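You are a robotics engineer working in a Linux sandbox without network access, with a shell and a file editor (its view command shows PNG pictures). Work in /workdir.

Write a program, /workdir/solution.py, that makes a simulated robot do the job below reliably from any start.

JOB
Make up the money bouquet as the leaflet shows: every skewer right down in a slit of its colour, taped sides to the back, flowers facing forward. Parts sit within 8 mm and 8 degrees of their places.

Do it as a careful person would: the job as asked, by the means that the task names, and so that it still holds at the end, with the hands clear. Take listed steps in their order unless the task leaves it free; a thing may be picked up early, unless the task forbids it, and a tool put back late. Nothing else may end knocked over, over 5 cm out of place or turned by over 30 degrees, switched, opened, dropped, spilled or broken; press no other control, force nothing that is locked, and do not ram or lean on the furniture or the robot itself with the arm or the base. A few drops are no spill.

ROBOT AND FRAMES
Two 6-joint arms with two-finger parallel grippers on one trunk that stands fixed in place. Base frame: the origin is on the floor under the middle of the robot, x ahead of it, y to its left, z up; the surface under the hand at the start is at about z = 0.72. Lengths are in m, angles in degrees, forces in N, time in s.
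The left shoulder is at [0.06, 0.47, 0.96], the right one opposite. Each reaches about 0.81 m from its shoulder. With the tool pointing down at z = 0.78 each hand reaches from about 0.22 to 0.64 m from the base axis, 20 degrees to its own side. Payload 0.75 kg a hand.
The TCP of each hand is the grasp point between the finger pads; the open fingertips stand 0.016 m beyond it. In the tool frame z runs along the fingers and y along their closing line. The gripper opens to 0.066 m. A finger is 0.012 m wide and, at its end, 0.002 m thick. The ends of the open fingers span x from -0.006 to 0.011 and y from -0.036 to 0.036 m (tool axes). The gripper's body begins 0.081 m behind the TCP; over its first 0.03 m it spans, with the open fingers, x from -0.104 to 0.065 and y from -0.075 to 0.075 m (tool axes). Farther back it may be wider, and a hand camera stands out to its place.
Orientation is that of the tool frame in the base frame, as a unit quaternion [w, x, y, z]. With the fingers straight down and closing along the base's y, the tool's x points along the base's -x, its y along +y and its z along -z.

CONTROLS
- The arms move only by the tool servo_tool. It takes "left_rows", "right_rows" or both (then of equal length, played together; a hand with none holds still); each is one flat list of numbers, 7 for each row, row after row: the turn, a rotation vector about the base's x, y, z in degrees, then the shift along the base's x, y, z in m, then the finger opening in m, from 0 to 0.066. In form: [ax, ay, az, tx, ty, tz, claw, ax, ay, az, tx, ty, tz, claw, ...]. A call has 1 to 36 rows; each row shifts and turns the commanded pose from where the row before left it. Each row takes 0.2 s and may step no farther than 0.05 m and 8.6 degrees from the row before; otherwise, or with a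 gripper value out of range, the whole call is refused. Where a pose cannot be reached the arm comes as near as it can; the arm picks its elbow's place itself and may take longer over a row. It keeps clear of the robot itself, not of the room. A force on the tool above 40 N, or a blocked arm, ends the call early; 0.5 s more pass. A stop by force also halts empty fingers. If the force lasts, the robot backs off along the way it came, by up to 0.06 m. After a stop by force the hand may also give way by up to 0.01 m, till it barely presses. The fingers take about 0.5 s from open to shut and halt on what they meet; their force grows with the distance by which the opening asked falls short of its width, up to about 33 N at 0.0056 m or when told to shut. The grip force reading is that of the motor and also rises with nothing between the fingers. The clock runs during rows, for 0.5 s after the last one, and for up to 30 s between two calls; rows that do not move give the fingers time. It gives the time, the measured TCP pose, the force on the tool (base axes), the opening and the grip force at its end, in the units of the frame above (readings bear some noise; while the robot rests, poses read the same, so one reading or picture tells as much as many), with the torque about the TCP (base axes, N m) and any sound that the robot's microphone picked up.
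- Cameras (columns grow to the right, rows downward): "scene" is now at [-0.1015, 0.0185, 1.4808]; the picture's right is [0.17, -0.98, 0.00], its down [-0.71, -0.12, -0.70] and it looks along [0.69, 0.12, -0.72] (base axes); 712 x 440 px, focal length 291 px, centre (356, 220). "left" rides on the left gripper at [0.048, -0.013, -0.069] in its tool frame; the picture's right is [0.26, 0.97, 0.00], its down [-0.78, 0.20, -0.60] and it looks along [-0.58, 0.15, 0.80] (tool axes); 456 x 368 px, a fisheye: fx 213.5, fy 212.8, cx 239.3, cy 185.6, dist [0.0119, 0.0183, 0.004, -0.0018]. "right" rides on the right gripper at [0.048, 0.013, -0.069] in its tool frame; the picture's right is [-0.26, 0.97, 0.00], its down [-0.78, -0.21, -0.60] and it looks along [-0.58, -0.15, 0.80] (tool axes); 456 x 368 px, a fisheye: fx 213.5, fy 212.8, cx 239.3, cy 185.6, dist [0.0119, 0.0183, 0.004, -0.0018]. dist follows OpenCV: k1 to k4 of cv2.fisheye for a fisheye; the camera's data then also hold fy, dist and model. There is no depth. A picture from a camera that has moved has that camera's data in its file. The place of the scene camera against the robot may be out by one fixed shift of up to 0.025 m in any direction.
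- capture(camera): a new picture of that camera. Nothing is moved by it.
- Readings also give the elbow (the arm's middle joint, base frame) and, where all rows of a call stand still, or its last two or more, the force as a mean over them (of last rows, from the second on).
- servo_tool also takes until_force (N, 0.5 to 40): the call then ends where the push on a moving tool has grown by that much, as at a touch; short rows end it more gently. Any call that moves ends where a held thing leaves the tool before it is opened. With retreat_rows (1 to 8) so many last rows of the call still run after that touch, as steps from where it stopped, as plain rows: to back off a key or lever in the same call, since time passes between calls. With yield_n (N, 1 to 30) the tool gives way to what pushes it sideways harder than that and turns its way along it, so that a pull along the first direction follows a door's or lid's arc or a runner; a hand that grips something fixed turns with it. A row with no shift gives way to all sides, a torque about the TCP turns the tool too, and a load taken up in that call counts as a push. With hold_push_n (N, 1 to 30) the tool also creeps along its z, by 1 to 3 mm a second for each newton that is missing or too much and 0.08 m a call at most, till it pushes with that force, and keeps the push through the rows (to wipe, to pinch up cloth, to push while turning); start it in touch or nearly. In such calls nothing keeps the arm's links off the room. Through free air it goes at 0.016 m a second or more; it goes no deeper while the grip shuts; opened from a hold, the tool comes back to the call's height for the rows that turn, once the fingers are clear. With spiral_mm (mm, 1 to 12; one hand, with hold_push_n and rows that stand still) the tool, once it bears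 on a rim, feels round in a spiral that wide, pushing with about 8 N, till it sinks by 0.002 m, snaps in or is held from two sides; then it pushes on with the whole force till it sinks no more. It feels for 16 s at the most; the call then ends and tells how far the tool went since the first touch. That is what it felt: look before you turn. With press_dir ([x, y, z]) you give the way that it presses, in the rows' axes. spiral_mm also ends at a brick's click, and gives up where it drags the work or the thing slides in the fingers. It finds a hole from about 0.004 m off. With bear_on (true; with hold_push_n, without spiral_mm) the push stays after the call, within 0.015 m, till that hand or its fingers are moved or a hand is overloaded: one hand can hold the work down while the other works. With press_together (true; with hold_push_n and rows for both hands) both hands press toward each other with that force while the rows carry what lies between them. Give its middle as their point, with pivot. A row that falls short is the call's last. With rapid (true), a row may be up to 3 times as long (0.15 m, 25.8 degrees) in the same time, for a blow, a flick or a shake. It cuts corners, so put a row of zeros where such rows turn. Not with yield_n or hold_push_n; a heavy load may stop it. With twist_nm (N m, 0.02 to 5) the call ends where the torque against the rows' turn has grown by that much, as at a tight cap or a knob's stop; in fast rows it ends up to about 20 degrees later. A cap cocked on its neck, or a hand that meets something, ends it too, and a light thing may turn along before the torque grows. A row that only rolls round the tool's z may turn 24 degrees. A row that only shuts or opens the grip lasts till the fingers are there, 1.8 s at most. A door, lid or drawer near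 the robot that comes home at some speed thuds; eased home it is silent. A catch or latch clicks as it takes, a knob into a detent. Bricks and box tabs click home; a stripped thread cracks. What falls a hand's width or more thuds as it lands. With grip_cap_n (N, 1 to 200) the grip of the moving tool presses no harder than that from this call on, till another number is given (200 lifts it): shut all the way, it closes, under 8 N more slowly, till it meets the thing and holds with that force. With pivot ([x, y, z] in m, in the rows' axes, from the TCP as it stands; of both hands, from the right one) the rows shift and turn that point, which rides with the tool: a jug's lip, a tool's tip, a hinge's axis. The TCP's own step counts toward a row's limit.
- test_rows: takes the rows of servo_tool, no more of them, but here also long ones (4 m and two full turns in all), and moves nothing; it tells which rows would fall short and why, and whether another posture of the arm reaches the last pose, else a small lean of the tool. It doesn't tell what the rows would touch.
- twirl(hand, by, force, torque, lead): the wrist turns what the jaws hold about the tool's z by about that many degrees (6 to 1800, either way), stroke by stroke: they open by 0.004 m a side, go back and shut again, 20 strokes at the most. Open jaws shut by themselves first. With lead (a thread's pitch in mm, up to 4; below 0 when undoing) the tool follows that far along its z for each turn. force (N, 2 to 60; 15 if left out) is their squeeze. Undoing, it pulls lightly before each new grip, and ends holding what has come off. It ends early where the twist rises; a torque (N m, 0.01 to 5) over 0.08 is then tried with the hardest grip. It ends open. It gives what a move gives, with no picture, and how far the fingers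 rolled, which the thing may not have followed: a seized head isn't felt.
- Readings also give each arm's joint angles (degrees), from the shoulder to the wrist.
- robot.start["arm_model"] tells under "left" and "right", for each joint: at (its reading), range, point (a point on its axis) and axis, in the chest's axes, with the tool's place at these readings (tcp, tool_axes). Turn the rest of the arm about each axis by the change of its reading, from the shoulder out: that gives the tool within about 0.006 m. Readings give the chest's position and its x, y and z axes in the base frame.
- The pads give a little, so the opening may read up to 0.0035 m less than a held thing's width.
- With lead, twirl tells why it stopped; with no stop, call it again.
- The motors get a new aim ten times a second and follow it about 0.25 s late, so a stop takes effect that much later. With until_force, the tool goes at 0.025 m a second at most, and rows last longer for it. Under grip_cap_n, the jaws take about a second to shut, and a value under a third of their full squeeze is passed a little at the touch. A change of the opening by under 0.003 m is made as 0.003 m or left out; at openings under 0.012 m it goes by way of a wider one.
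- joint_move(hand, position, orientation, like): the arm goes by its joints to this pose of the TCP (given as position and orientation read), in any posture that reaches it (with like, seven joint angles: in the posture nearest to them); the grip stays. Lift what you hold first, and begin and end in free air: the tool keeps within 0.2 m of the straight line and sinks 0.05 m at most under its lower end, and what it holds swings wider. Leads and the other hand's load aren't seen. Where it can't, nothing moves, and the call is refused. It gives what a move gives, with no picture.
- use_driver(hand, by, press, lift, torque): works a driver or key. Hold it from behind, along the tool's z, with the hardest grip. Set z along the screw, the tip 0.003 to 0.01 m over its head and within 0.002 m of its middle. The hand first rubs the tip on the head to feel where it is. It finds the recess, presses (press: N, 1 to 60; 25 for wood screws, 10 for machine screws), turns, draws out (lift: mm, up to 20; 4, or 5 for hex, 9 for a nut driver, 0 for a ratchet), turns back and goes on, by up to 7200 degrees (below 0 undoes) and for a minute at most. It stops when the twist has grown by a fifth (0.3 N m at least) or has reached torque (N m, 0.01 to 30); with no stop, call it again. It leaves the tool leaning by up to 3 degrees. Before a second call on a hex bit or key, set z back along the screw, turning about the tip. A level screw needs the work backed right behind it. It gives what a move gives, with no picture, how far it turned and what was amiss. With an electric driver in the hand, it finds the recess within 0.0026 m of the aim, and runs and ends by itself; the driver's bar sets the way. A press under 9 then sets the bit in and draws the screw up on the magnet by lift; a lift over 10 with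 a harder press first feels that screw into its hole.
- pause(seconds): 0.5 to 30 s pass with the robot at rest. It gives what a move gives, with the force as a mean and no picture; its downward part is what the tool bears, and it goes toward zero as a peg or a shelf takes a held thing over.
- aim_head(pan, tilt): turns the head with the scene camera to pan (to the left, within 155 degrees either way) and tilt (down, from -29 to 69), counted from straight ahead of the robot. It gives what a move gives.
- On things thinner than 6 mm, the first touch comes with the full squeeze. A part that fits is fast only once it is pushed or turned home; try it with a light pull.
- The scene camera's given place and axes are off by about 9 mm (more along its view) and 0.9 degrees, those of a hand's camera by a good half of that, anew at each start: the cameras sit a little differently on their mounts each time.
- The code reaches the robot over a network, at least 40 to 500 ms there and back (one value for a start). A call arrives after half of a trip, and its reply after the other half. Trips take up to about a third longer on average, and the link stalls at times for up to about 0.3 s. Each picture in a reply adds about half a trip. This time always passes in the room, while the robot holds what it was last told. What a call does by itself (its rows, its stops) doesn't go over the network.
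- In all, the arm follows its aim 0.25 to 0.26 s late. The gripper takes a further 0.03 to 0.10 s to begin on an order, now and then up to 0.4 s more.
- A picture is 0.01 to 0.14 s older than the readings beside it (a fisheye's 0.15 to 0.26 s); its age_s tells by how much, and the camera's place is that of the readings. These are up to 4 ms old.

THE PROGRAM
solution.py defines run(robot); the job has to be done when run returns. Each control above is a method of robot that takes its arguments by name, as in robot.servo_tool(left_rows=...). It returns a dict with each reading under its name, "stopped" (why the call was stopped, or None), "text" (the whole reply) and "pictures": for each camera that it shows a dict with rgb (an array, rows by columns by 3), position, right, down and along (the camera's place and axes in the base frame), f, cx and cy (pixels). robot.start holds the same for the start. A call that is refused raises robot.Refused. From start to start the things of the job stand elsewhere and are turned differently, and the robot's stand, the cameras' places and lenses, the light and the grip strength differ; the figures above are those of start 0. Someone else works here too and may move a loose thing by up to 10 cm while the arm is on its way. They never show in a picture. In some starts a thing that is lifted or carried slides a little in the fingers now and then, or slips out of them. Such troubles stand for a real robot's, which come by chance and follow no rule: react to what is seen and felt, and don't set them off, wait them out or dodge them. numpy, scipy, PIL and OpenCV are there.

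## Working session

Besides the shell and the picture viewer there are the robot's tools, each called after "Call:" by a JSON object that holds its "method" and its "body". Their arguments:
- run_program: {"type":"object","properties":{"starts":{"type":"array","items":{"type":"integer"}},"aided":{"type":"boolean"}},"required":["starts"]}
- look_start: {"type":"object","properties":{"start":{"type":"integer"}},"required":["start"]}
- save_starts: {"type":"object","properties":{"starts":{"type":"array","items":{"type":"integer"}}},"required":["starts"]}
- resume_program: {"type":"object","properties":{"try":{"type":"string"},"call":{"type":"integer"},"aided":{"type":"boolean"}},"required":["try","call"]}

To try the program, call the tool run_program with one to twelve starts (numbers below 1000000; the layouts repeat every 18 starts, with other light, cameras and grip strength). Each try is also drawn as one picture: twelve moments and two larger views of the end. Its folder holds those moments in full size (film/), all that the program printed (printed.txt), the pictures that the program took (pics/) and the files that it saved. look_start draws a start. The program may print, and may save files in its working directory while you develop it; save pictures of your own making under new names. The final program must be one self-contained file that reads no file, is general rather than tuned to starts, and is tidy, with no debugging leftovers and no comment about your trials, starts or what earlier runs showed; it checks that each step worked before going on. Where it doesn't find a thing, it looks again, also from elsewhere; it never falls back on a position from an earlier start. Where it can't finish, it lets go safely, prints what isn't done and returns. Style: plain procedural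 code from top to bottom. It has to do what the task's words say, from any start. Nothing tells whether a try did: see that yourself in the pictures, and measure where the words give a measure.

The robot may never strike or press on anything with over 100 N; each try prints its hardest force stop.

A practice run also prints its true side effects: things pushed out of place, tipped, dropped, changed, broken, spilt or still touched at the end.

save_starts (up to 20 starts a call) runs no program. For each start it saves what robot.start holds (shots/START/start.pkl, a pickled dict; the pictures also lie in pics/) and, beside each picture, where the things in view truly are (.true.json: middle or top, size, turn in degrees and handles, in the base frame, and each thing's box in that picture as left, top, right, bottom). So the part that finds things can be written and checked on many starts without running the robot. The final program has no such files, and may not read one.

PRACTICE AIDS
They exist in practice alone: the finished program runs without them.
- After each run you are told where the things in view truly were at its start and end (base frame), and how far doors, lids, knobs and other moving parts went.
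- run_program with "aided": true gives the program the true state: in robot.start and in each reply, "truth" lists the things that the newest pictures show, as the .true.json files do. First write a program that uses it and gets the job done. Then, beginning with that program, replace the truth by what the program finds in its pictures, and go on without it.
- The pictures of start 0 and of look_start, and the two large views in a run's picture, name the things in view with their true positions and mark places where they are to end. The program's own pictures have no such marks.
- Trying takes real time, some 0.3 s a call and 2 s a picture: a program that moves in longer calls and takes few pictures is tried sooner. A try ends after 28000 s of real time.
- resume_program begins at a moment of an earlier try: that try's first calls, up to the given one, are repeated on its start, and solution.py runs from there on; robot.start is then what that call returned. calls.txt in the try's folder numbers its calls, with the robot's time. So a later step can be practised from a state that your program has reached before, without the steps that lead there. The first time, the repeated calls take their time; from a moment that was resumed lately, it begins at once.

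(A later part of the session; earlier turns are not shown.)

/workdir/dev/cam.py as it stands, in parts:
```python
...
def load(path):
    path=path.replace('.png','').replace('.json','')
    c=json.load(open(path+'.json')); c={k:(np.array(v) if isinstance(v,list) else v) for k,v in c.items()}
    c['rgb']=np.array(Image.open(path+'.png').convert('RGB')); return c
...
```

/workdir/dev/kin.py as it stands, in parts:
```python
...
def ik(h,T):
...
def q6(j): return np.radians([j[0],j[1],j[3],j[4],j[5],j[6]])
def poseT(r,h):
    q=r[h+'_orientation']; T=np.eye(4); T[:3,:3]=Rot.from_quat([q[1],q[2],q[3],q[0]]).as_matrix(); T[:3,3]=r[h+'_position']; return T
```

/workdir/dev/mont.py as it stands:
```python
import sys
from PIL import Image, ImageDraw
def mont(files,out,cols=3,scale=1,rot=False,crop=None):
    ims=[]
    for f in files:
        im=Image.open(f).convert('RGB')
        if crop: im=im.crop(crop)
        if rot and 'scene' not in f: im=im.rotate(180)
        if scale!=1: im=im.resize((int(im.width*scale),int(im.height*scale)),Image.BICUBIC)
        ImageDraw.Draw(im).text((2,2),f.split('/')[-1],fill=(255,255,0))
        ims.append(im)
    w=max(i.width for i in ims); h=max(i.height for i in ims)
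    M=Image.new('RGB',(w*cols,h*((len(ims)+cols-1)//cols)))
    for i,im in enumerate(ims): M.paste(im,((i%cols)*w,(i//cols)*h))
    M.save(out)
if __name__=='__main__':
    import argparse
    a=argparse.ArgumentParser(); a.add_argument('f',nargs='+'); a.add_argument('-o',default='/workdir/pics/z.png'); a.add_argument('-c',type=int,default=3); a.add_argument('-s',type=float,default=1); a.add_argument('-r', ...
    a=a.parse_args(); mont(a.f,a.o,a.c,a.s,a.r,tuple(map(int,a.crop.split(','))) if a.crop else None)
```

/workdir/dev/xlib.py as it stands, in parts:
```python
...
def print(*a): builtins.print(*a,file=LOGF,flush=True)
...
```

```bash
cd /workdir; cat dev/t4.py; cat dev/t5.py; cat dev/t7.py; cat dev/e2.py
```

```text
import sys,glob; sys.path.insert(0,'/workdir/dev')
from kin import *; from cam import *
import pickle
from scipy.optimize import least_squares
np.set_printoptions(precision=2,suppress=True,linewidth=200)
RES=0.0004
def grid(hx,hy):
    xs=np.arange(hx,-hx-1e-9,-RES); ys=np.arange(hy,-hy-1e-9,-RES); X,Y=np.meshgrid(xs,ys,indexing='ij'); return np.stack([X,Y,0*X],-1)
def rect(c,T,G):
    uv=proj(c,G.reshape(-1,3),T).reshape(G.shape[:2]+(2,)).astype(np.float32)
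    return cv2.remap(c['rgb'],uv[...,0],uv[...,1],cv2.INTER_CUBIC).astype(np.float32)
def feat(im):
    return np.dstack([im[...,0]-im[...,1],im[...,1]-im[...,2],0.5*im.mean(2)]).astype(np.float32)
c=load('runs/003_start0/pics/010_right'); T=camT(c); T[:3,3]-=[0.48,0.02,0.80]
Gt=grid(0.038,0.05)+[0.004,0,0]; tem=rect(c,T,Gt)
Gw=grid(0.09,0.09)
out=[]
for run,foot in (('004_start0',[0.535,0.02]),('004_start4',[0.485,-0.03]),('004_start9',[0.485,0.07])):
  for f in sorted(glob.glob(f'runs/{run}/pics/*t.png')):
    if '/000_' in f: continue
    c=load(f); T=camT(c); T[:3,3]-=[foot[0]-0.055,foot[1],0.80]
    w=rect(c,T,Gw); best=(-1,)
    ws=cv2.resize(feat(w),None,fx=.5,fy=.5,interpolation=cv2.INTER_AREA); ts=cv2.resize(feat(tem),None,fx=.5,fy=.5,interpolation=cv2.INTER_AREA)
    for a in range(-12,13,3):
      for sx in (0.85,0.92,1,1.08,1.17):
        M=cv2.getRotationMatrix2D((ws.shape[1]/2,ws.shape[0]/2),a,sx)
        m=cv2.matchTemplate(cv2.warpAffine(ws,M,ws.shape[1::-1]),ts,cv2.TM_CCOEFF_NORMED); _,v,_,l=cv2.minMaxLoc(m)
        if v>best[0]: best=(v,M,l)
    v,M,l=best; M=np.vstack([M,[0,0,1]]); S2=np.diag([2,2,1.]); H=S2@np.linalg.inv(M)@np.array([[1,0,l[0]],[0,1,l[1]],[0,0,1.]])@np.linalg.inv(S2)
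    H=H.astype(np.float32)
    try:
        for sg in (4,1.5):
            cc,H=cv2.findTransformECC(cv2.GaussianBlur(tem.min(2),(0,0),sg),cv2.GaussianBlur(w.min(2),(0,0),sg),H,cv2.MOTION_HOMOGRAPHY,(3,100,1e-6),None,1)
    except cv2.error: print(f,'fail',v); continue
    ij=np.array([[j,i] for i in (20,95,170) for j in (25,125,225)],np.float32)
    p=cv2.perspectiveTransform(ij[None],H)[0]
    P=np.stack([0.09-p[:,1]*RES,0.09-p[:,0]*RES,0*p[:,0]],1)
    out.append(dict(f=f,uv=proj(c,P,T),T=T,cc=cc,foot=foot))
print([round(o['cc'],2) for o in out])
out=[o for o in out if o['cc']>0.85]
P0=np.array([Gt[i,j] for i in (20,95,170) for j in (25,125,225)])
def Tof(x,T):
    T2=T.copy(); T2[:3,:3]=T[:3,:3]@Rot.from_rotvec(x[:3]).as_matrix(); T2[:3,3]+=x[3:6]; return T2
cs=[load(o['f']) for o in out]
def pts(h):
    H=np.array([[1+h[0],h[1],0],[0,1,0],[h[2],h[3],1]]); q=np.c_[P0[:,:2],np.ones(9)]@H.T; return np.c_[q[:,:2]/q[:,2:],np.zeros(9)]
xs=[np.zeros(6) for o in out]
def res(h):
    P=pts(h); R=[]
    for i,(o,c) in enumerate(zip(out,cs)):
        r=least_squares(lambda x:(proj(c,P,Tof(x,o['T']))-o['uv']).ravel(),xs[i],method='lm'); xs[i]=r.x; R.append(r.fun)
    return np.concatenate(R)
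r=least_squares(res,np.zeros(4),loss='soft_l1',f_scale=0.3,diff_step=None,x_scale=[.01,.01,.1,.1]); print(r.x,r.fun.std()); res(r.x)
G=grid(0.05,0.06); acc=[]
for i,(o,c) in enumerate(zip(out,cs)):
    o['Tp']=Tof(xs[i],o['T']); im=rect(c,o['Tp'],G); acc.append(im/np.median(im[100:150,90:120].reshape(-1,3),0)*220)
Image.fromarray(np.clip(np.median(acc,0),0,255).astype(np.uint8)).resize((301*4,251*4),Image.BICUBIC).save('pics/z.png')
pickle.dump(out,open('dev/p1.pkl','wb'))
import sys,glob; sys.path.insert(0,'/workdir/dev')
from kin import *; from cam import *
import pickle
from scipy.optimize import least_squares
from scipy.ndimage import map_coordinates
np.set_printoptions(precision=2,suppress=True,linewidth=200)
out=pickle.load(open('dev/p1.pkl','rb'))
px=np.array([(128,298),(333,206),(539,111),(756,173),(977,231),(203,503),(563,470),(927,450),(186,717),(458,716),(739,698),(970,660)],float)
C=np.c_[0.05-(px[:,1]-1.5)*1e-4,0.06-(px[:,0]-1.5)*1e-4,np.zeros(12)]
A=np.eye(4); A[:3,:3]=rz(np.radians(3.8)); A[:3,3]=C[6]; Ai=np.linalg.inv(A); C=C@Ai[:3,:3].T+Ai[:3,3]
for o in out: o['Tp']=Ai@o['Tp']
lean=[1,1,0,-1,-1,1,0,-1,1,0,0,-1]; 
pts=[]
for i in range(12):
    for sx in (-1,1):
        for y in np.linspace(-0.0055,0.0055,5):
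            if lean[i]*y>0.0001: continue
            if i in (9,10) and sx<0 and y*(1 if i==9 else -1)>0.001: continue
            pts.append((i,sx,0,0,y))
    for sy in (-1,1):
        if lean[i]*sy>0 or (i==10 and sy<0): continue
        for x in (-0.0025,0,0.0025): pts.append((i,0,sy,x,0))
pts=np.array(pts); I=pts[:,0].astype(int); N=np.c_[pts[:,1:3],np.zeros(len(pts))]
def edge(C,hs): return C[I]+N*[hs[0],hs[1],0]+np.c_[pts[:,3:5],np.zeros(len(pts))]
def Tof(x,T):
    T2=T.copy(); T2[:3,:3]=T[:3,:3]@Rot.from_rotvec(x[:3]).as_matrix(); T2[:3,3]+=x[3:6]; return T2
cs=[load(o['f']) for o in out]
hs=np.array([0.0057,0.0086])
def measure(c,T,P):
    g=c['rgb'].astype(np.float32)@np.array([0.3,0.45,0.25],np.float32)
    g=np.where(True,g,g); b=c['rgb'][...,2].astype(np.float32)
    s=np.linspace(-0.002,0.002,21); Q=P[:,None]+s[None,:,None]*N[:,None]
    uv=proj(c,Q.reshape(-1,3),T)
    prof=map_coordinates(g,uv.T[::-1],order=1).reshape(len(P),-1); pb=map_coordinates(b,uv.T[::-1],order=1).reshape(len(P),-1)
    prof=np.where((I==6)[:,None],pb,prof)
    d=np.maximum(np.diff(prof,axis=1),0)**2; sm=(s[1:]+s[:-1])/2
    off=(d*sm).sum(1)/(d.sum(1)+1e-9); ok=(prof[:,-3:].mean(1)-prof[:,:3].mean(1)>20)&(prof[:,-3:].mean(1)>0.8*np.median(prof[:,-1]))
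    return proj(c,P+off[:,None]*N,T),ok
def resid(c,T,P,uv):
    d=ray(c,uv,T); Q=T[:3,3]+d*(-T[2,3]/d[:,2])[:,None]; return ((Q-P)*N).sum(1)*1000
for it in range(8):
    P=edge(C,hs); E=[]; JJ=[]; 
    H=np.zeros((26,26)); g=np.zeros(26); sd=[]
    for o,c in zip(out,cs):
        uv,ok=measure(c,o['Tp'],P); 
        if ok.sum()<50: o['bad']=True; continue
        f=lambda x:resid(c,Tof(x,o['Tp']),P,uv)[ok]
        r=least_squares(f,np.zeros(6),loss='soft_l1',f_scale=0.15); o['Tp']=Tof(r.x,o['Tp'])
        e=r.fun; w=1/np.sqrt(1+(e/0.2)**2); o['sd']=np.median(abs(e)); sd.append(o['sd'])
        J=np.stack([(f(r.x+1e-5*np.eye(6)[k])-e)/1e-5 for k in range(6)],1)*w[:,None]
        B=np.zeros((len(P),26)); B[np.arange(len(P)),2*I]=N[:,0]; B[np.arange(len(P)),2*I+1]=N[:,1]; B[:,24]=abs(N[:,0]); B[:,25]=abs(N[:,1]); B=B[ok]*w[:,None]
        B-=J@np.linalg.lstsq(J,B,rcond=None)[0]; H+=B.T@B; g+=B.T@(e*w)
    v=np.r_[C[:,:2].ravel(),hs]; v/=np.linalg.norm(v); d=np.linalg.solve(H+np.eye(26)*0.1+1e5*np.outer(v,v),g)/1000
    C[:,:2]+=d[:24].reshape(12,2); hs+=d[24:]
    # gauge
    a=np.arctan2((C[[0,1,5,8]]-C[[4,3,7,11]]).sum(0)[0],(C[[0,1,5,8]]-C[[4,3,7,11]]).sum(0)[1])
    A=np.eye(4); A[:3,:3]=rz(-a); A[:3,3]=C[6]; Ai=np.linalg.inv(A); C=C@Ai[:3,:3].T+Ai[:3,3]
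    for o in out: o['Tp']=Ai@o['Tp']
    print(it,np.median(sd),abs(d).max()*1000,np.degrees(a))
print(C[:,:2].T*1000,hs*1000)
RES=0.0002
xs=np.arange(0.05,-0.045,-RES); ys=np.arange(0.06,-0.06,-RES); X,Y=np.meshgrid(xs,ys,indexing='ij'); G=np.stack([X,Y,0*X],-1); acc=[]
for o,c in zip(out,cs):
    T=o['Tp']
    if np.linalg.norm(T[:3,3])>0.14 or T[2,3]/np.linalg.norm(T[:3,3])<0.65 or o['sd']>0.12: continue
    uv=proj(c,G.reshape(-1,3),T).reshape(G.shape[:2]+(2,)).astype(np.float32); im=cv2.remap(c['rgb'],uv[...,0],uv[...,1],cv2.INTER_CUBIC).astype(np.float32)
    acc.append(im/np.median(im[200:300,180:240].reshape(-1,3),0)*220)
print(len(acc)); M=np.median(acc,0); np.save('dev/plate.npy',M)
Image.fromarray(np.clip(255*(np.clip(M,0,255)/255)**0.7,0,255).astype(np.uint8)).resize((M.shape[1]*2,M.shape[0]*2),Image.BICUBIC).save('pics/z.png')
pickle.dump((out,C,hs),open('dev/p2.pkl','wb'))
import sys,glob; sys.path.insert(0,'/workdir/dev')
from kin import *; from cam import *
import pickle
from scipy.optimize import least_squares
np.set_printoptions(precision=2,suppress=True,linewidth=200)
D=pickle.load(open('dev/cal.pkl','rb'))
def E(x):
    T=np.eye(4); T[:3,:3]=Rot.from_rotvec(x[:3]).as_matrix(); T[:3,3]=x[3:6]; return T
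keys=list(D)
def fit(name,use_q,use_tool,use_world,verbose=True):
    def res(x,ret=False):
        R=[]; 
        for n,k in enumerate(keys):
            p=x[4+18*n:22+18*n]; X=np.mean([d['X'] for d in D[k]],0); rr=[]
            for d in D[k]:
                T=fk(k[1],d['q']+p[:6])[0]@E(p[6:12])@X
                W=E(p[12:18]); T[:3,:3]=W[:3,:3]@T[:3,:3]; T[:3,3]+=W[:3,3]
                Tp=d['Tp'].copy(); Tp[:3,3]*=1+x[3]
                o=np.array([d['foot'][0]-0.05,d['foot'][1],0.8])+x[:3]
                a=T[:3,:3].T@(o-T[:3,3]); b=Tp[:3,:3].T@(-Tp[:3,3])
                rr.append(np.r_[Rot.from_matrix(T[:3,:3]@Tp[:3,:3].T).as_rotvec(degrees=True),T[:3,:3]@(a-b)*1000])
            rr=np.array(rr); R.append((rr/[.3,.3,.3,.5,.5,.5]).ravel())
            if ret: print('  ',k,'sd',rr.std(0),'dq',np.degrees(p[:6]),'tool',np.degrees(p[6:9]),p[9:12]*1000, *(('w',np.degrees(p[12:15]),p[15:]*1000) if use_world else ()))
            R.append(p[:6]/(0.03 if use_q else 1e-6)); R.append(p[6:12]/(np.array([.05,.05,.05,.005,.005,.005]) if use_tool else 1e-6)); R.append(p[12:]/(np.array([.05,.05,.05,.005,.005,.005]) if use_world else 1e-6))
        return np.concatenate(R)
    r=least_squares(res,np.zeros(4+18*6),x_scale=0.01,max_nfev=8); print(name,'cost',r.cost,r.x[:4]*1000); res(r.x,True)
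fit('tool',0,1,0); fit('q+tool',1,1,0); fit('world+tool',0,1,1)
def run(robot):
    init(robot); foot=foot_of(robot.start); P=foot+[-0.035,0,0.80]
    rng=np.random.default_rng(1)
    park={h:mkT([0.25,0.5*SIDE[h],1.15],toolR(-30*SIDE[h],60)) for h in SIDE}
    for h in SIDE:
        lgo(h,mkT(S[h][0]+[-0.03,0.03*SIDE[h],0.02],S[h][1])); jgo(h,park[h])
    for h in SIDE:
        s=SIDE[h]
        via=mkT([0.33,foot[1]*0.5+0.12*s,1.1],toolR(-30*s,50)); jgo(h,via)
        out=[]
        while len(out)<22:
            az=rng.uniform(-55,25)*s; pitch=rng.uniform(25,85); roll=rng.uniform(-35,35); R=toolR(az,pitch,roll)
            d=rng.uniform(0.11,0.2)
            look=R@np.array([-0.25,0.15*s,0.95]); look/=np.linalg.norm(look)
            c=P-d*look+rng.normal(0,0.012,3); p=c-R@[0.048,-0.013*s,-0.069]
            if p[2]<0.86 or c[2]<0.875 or p[0]>foot[0]-0.01 or abs(p[1]-foot[1])>0.06: continue
            T=mkT(p,R); q=ik1(h,T)
            if q is None or q[2]<0.45 or q[4]<0.3: continue
            if abs(fk(h,q)[2][1]-foot[1])>0.13 and fk(h,q)[2][2]<1.04: continue
            out.append((q,T))
        q=ik1(h,via)
        while out:
            i=np.argmin([np.abs(o[0]-q).sum() for o in out]); q,T=out.pop(i)
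            jgo(h,T,hold=2); cap(h)
        jgo(h,via); jgo(h,park[h])
    dump()
```

```bash
cd /workdir; python3 dev/mont.py -r -c 4 -s 1 runs/003_start0/pics/0{03,06,08,10,13,16,20,22,24,28,30}_right.png runs/003_start0/pics/034_left.png
```

```text
(no output)
```

View /workdir/pics/z.png

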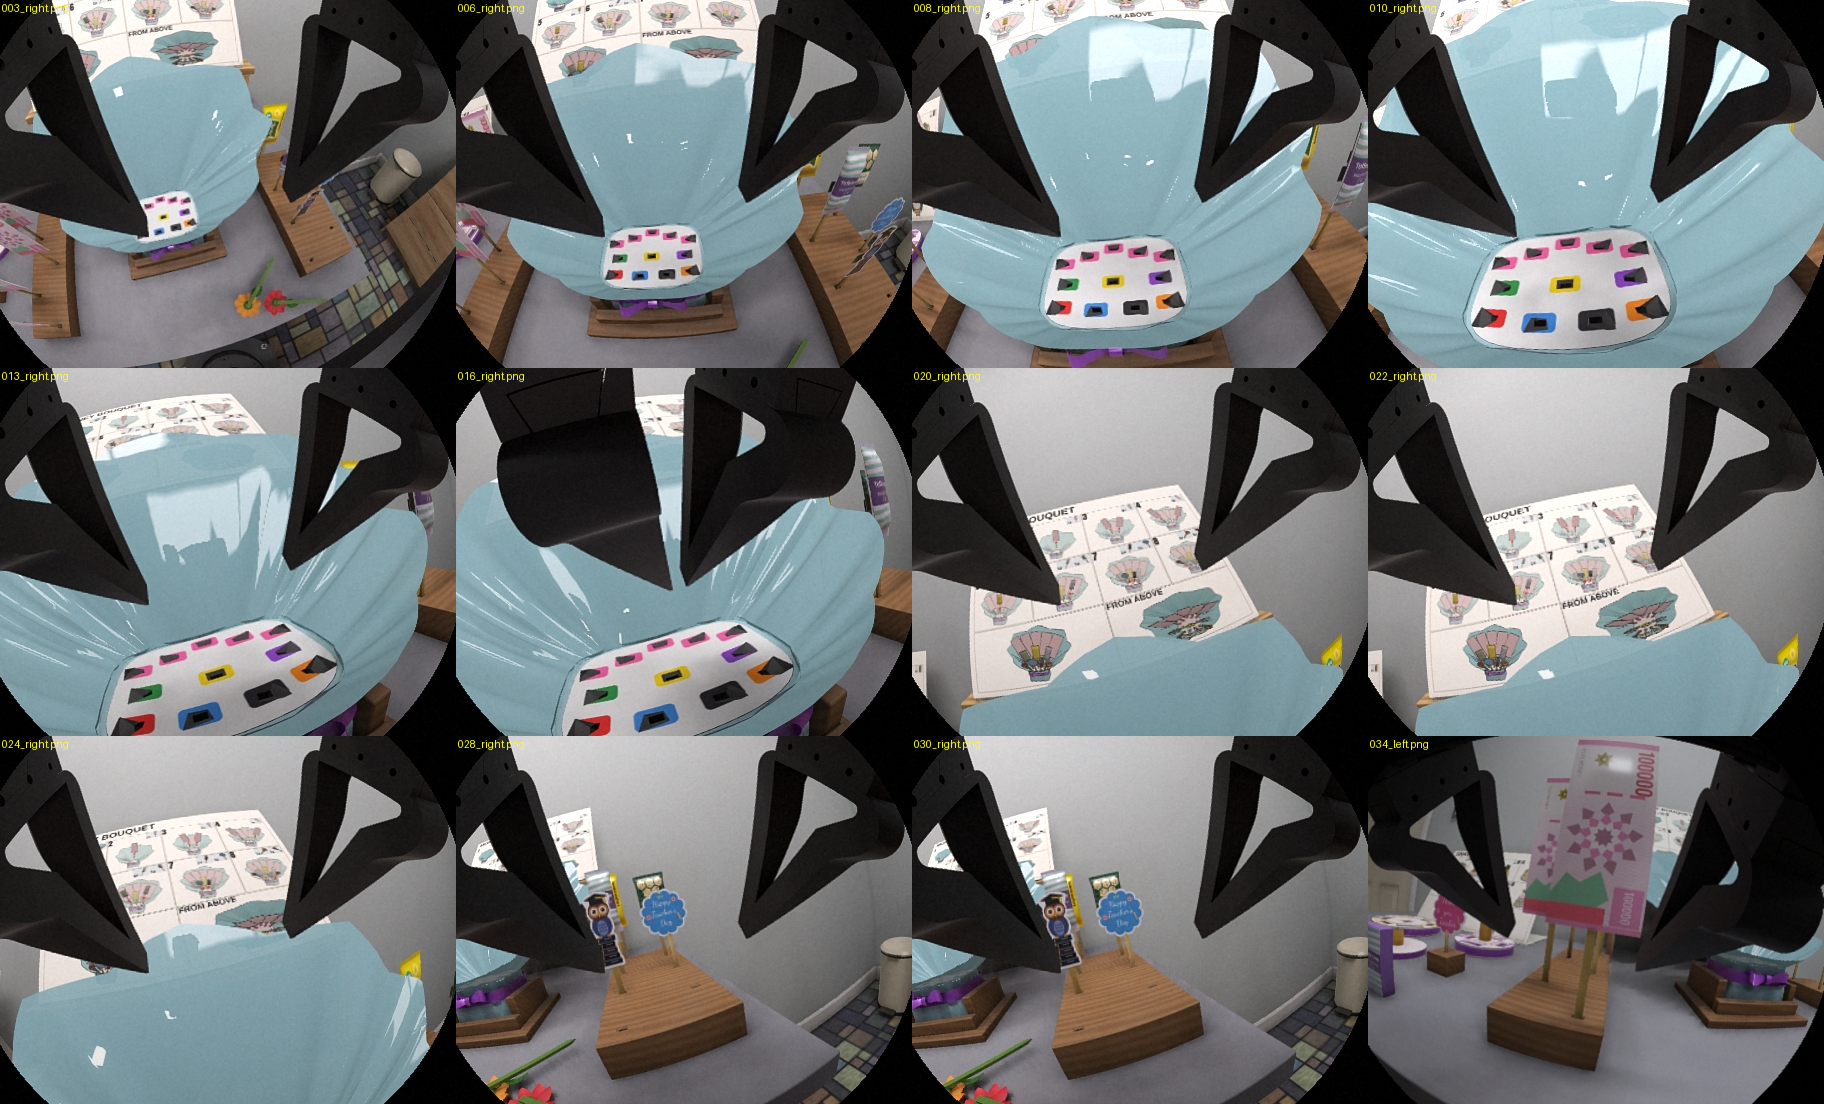

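```bash
cd /workdir; cat dev/t8.py; cat > dev/u1.py <<'E'
import sys; sys.path.insert(0,'/workdir/dev')
from kin import *
import pickle
np.set_printoptions(precision=2,suppress=True,linewidth=200)
L=pickle.load(open('runs/005_start0/log.pkl','rb'))
q0=None
for t,d in L:
    if t!='cmd' or d['h']!='right': continue
    qc=[q for q in ik('right',d['T']) if q[4]>0][0]; qm=[q for q in ik('right',poseT(d['r'],'right')) if q[4]>0][0]
    if q0 is None or abs(qc-q0).max()>0.2: q0=qc
    print(np.degrees(qc-q0)[:3],np.degrees(qm-qc),np.degrees(q6(d['r']['right_joint angles'])-qc),d['r']['right_force'])
E
python3 dev/u1.py | awk 'NR<=24 || (NR>=44)'
```

```text
import sys,glob; sys.path.insert(0,'/workdir/dev')
import kin; from kin import *; from cam import *
import pickle
from scipy.optimize import least_squares
np.set_printoptions(precision=2,suppress=True,linewidth=200)
def qest(r,h):
    q0=q6(r[h+'_joint angles']); Tm=poseT(r,h)
    def f(q):
        T,el,_=fk(h,q); return np.r_[(q-q0)/0.0006,(T[:3,3]-Tm[:3,3])/0.0001,Rot.from_matrix(T[:3,:3]@Tm[:3,:3].T).as_rotvec()/0.001]
    s=least_squares(f,q0); return s.x,s.fun
if __name__=='__main__':
  L=pickle.load(open('runs/005_start0/log.pkl','rb'))
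  for t,d in L:
    if t!='cmd': continue
    h=d['h']; qc=[q for q in ik(h,d['T']) if q[4]>0][0]; qm,e=qest(d['r'],h)
    if h=='right' and d['r']['time']>10 and 'q0' not in dir(): q0=qc
    print(h[0],d['r']['time'],'cmd %.2f'%np.degrees(qc-(q0 if 'q0' in dir() else 0))[0],'err',np.degrees(qm-qc),d['r'][h+'_force'])
  R=[]
  for run in ('004_start0','004_start4'):
    for t,r in pickle.load(open(f'runs/{run}/log.pkl','rb')):
        if t=='move':
            for h in SIDE:
                T,el,_=fk(h,q6(r[h+'_joint angles'])); Tm=poseT(r,h); R.append(np.r_[T[:3,:3].T@(T[:3,3]-Tm[:3,3])*1000*[1,SIDE[h],1],(el-r[h+'_elbow'])*1000*[1,SIDE[h],1],(T[:3,3]-Tm[:3,3])*1000*[1,SIDE[h],1]])
  print(np.mean(R,0),np.std(R,0))
[0. 0. 0.] [ 0.38  0.59 -0.09 -0.51 -0.04  0.42] [ 0.43  0.67 -0.07 -0.53 -0.18  0.36] [0.5, -0.6, 1.8]
[0. 0. 0.] [-0.48 -0.13  1.08  0.8   0.07 -0.81] [-0.47  0.03  0.96  0.71  0.04 -0.83] [-1.8, -3.3, -0.7]
[0. 0. 0.] [-0.18  0.7   0.6   0.4  -0.28 -0.23] [-0.16  0.86  0.33  0.53 -0.2  -0.39] [-1.9, -4.3, 0.0]
[0. 0. 0.] [-0.19  0.71  0.58  0.4  -0.29 -0.24] [-0.16  0.86  0.33  0.53 -0.2  -0.39] [-1.3, -4.5, 1.0]
[0. 0. 0.] [-0.19  0.71  0.58  0.4  -0.29 -0.24] [-0.16  0.86  0.33  0.53 -0.2  -0.39] [-2.5, -4.6, 0.6]
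[0. 0. 0.] [-0.19  0.71  0.58  0.4  -0.29 -0.24] [-0.16  0.86  0.33  0.53 -0.2  -0.39] [-1.6, -4.8, 0.6]
[ 0.25  0.25 -0.25] [-0.19  0.72  0.61  0.16 -0.39 -0.18] [-0.21  0.81  0.38  0.28 -0.35 -0.34] [-1.6, -4.5, 0.8]
[ 0.5  0.5 -0.5] [-0.09  0.89  0.12  0.01  0.18 -0.38] [-0.06  1.06 -0.07  0.13  0.2  -0.49] [-1.8, -3.6, 1.4]
[ 0.75  0.75 -0.75] [-0.23  0.7   0.29  0.07 -0.13 -0.27] [-0.21  0.81  0.18  0.18 -0.05 -0.34] [0.0, -0.3, 0.6]
[ 1.  1. -1.] [-0.15  0.46  0.52  0.02 -0.26 -0.24] [-0.16  0.56  0.43  0.13 -0.3  -0.39] [1.2, -1.3, 0.5]
[ 1.25  1.25 -1.25] [-0.05  0.51  0.76  0.02 -0.06 -0.12] [-0.11  0.61  0.68  0.18 -0.15 -0.24] [-1.8, -4.1, -0.4]
[ 1.5  1.5 -1.5] [-0.17  0.25  1.18 -0.31 -0.32  0.02] [-0.16  0.46  0.93 -0.07 -0.3  -0.29] [-2.0, -4.2, 1.1]
[ 1.75  1.75 -1.75] [-0.14  0.08  1.29  0.01 -0.28  0.19] [-0.21  0.21  1.08  0.08 -0.35  0.06] [-2.0, -3.4, 0.9]
[ 2.  2. -2.] [-0.09  0.14  1.48 -0.15 -0.37  0.1 ] [-0.06  0.36  1.23 -0.07 -0.3   0.01] [-2.9, -3.9, 1.5]
[ 1.75  1.75 -1.75] [ 0.17  0.51  0.88  0.22 -0.05  0.27] [ 0.09  0.61  0.78  0.28 -0.05  0.16] [-2.1, -4.9, 0.8]
[ 1.5  1.5 -1.5] [0.17 0.76 0.64 0.48 0.28 0.22] [0.14 0.86 0.53 0.53 0.2  0.11] [-1.5, -3.1, 0.3]
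[ 1.25  1.25 -1.25] [0.11 0.93 0.55 0.55 0.12 0.  ] [ 0.09  1.11  0.28  0.78  0.25 -0.14] [0.7, 2.2, -0.8]
[ 1.  1. -1.] [ 0.09  1.25  0.59  0.25 -0.14  0.37] [ 0.04  1.36  0.43  0.33 -0.2   0.21] [1.5, 3.2, -0.2]
[ 0.75  0.75 -0.75] [ 0.16  1.54  0.88  0.06 -0.19  0.64] [ 0.09  1.61  0.78  0.18 -0.25  0.56] [2.1, 5.7, -1.3]
[ 0.5  0.5 -0.5] [0.3  1.75 0.55 0.39 0.25 0.17] [0.24 1.86 0.53 0.43 0.1  0.01] [0.1, -1.6, -1.4]
[ 0.25  0.25 -0.25] [0.22 1.96 0.39 0.59 0.4  0.2 ] [0.19 2.11 0.28 0.68 0.35 0.06] [-0.3, 1.5, -1.7]
[0. 0. 0.] [0.18 2.17 0.22 0.39 0.32 0.36] [0.14 2.36 0.03 0.43 0.3  0.31] [1.8, 5.9, -2.3]
[-0.25 -0.25  0.25] [0.13 2.08 0.32 0.44 0.17 0.27] [ 0.09  2.21 -0.02  0.68  0.25 -0.04] [2.6, 6.4, -1.0]
[-0.5 -0.5  0.5] [0.17 2.13 0.49 0.33 0.1  0.41] [0.14 2.26 0.33 0.43 0.1  0.31] [2.1, 4.9, -1.9]
[ 1.5  1.5 -1.5] [-0.14  0.51  0.81  0.24 -0.28  0.18] [-0.16  0.56  0.63  0.43 -0.3  -0.09] [-2.2, -4.2, 1.0]
[-0.  0.  0.] [ 0.06  1.99 -0.3   0.32  0.38  0.41] [ 0.04  2.06 -0.47  0.53  0.4   0.11] [0.6, 2.8, -0.6]
[-0.1 -0.1  0.1] [ 0.14  2.11 -0.41  0.6   0.49  0.26] [ 0.14  2.16 -0.47  0.53  0.5   0.21] [2.6, 5.0, -0.1]
[-0.2 -0.2  0.2] [ 0.19  2.21 -0.48  0.48  0.48  0.11] [ 0.14  2.26 -0.57  0.53  0.4   0.11] [1.1, 4.7, -1.3]
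[-0.3 -0.3  0.3] [ 0.18  2.29 -0.41  0.5   0.53  0.26] [ 0.14  2.36 -0.57  0.63  0.5   0.01] [2.0, 4.7, -0.7]
[-0.4 -0.4  0.4] [ 0.12  2.32 -0.45  0.74  0.42  0.11] [ 0.14  2.46 -0.57  0.73  0.5   0.01] [1.8, 3.0, -1.2]
[-0.5 -0.5  0.5] [ 0.15  2.46 -0.57  0.76  0.53 -0.36] [ 0.14  2.56 -0.67  0.83  0.5  -0.39] [1.7, 4.5, -1.0]
[-0.6 -0.6  0.6] [ 0.05  2.36  0.08  0.56  0.06 -0.06] [ 0.04  2.46  0.03  0.53  0.1  -0.09] [2.0, 5.5, -2.4]
[-0.7 -0.7  0.7] [ 0.08  2.32  0.25  0.49 -0.09  0.15] [ 0.04  2.46  0.03  0.53 -0.    0.11] [1.4, 4.4, -2.3]
[-0.8 -0.8  0.8] [-0.04  2.25  0.2   0.52 -0.01  0.27] [-0.06  2.46 -0.07  0.63 -0.    0.11] [2.0, 4.8, -1.2]
[-0.9 -0.9  0.9] [ 0.05  1.99  0.62  0.13 -0.16  0.36] [ 0.04  2.16  0.43  0.23 -0.1   0.21] [1.9, 6.5, -1.3]
[-1. -1.  1.] [ 0.04  2.1   0.49  0.22 -0.15  0.4 ] [ 0.04  2.26  0.33  0.33 -0.1   0.31] [2.3, 5.8, -2.0]
[-2. -2.  2.] [-0.08  1.89  0.73  0.42  0.09  0.15] [-0.06  2.06  0.63  0.43  0.1   0.01] [2.7, 5.9, -1.1]
[ 1.  1. -1.] [ 0.04  0.23  0.87  0.14 -0.34 -0.41] [ 0.04  0.46  0.63  0.23 -0.2  -0.59] [-1.8, -3.7, 1.1]
[ 1.1  1.1 -1.1] [-0.07  0.28  0.74  0.1  -0.25 -0.31] [-0.06  0.36  0.63  0.13 -0.3  -0.39] [-1.0, -3.1, -0.3]
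[ 1.2  1.2 -1.2] [-0.18  0.26  0.86  0.08 -0.36 -0.28] [-0.16  0.36  0.73  0.03 -0.4  -0.29] [-1.1, -3.0, -0.1]
[ 1.3  1.3 -1.3] [-0.21  0.59  0.5   0.36 -0.   -0.27] [-0.26  0.66  0.43  0.43 -0.1  -0.29] [-1.3, -4.6, 0.2]
[ 1.4  1.4 -1.4] [-0.27  0.67  0.41  0.27 -0.1  -0.2 ] [-0.26  0.76  0.23  0.33 -0.1  -0.39] [-0.7, -4.7, 0.7]
[ 1.5  1.5 -1.5] [-0.22  0.65  0.41  0.19 -0.12 -0.34] [-0.26  0.76  0.23  0.23 -0.1  -0.49] [-2.0, -3.7, -0.4]
[ 1.6  1.6 -1.6] [-0.29  0.75  0.4   0.07 -0.14 -0.41] [-0.36  0.86  0.23  0.13 -0.1  -0.59] [-1.9, -4.6, 0.4]
[ 1.7  1.7 -1.7] [-0.1   0.68  0.45  0.01 -0.03 -0.5 ] [-0.16  0.76  0.33  0.03 -0.   -0.59] [-1.4, -4.2, 1.6]
[ 1.8  1.8 -1.8] [-0.17  0.55  0.55  0.3  -0.07 -0.19] [-0.26  0.66  0.43  0.33 -0.1  -0.29] [-1.7, -3.5, 1.3]
[0. 0. 0.] [ 0.36  1.82 -0.24 -0.36  0.46  0.72] [ 0.33  1.93 -0.34 -0.19  0.44  0.47] [1.7, 3.9, 0.7]
```

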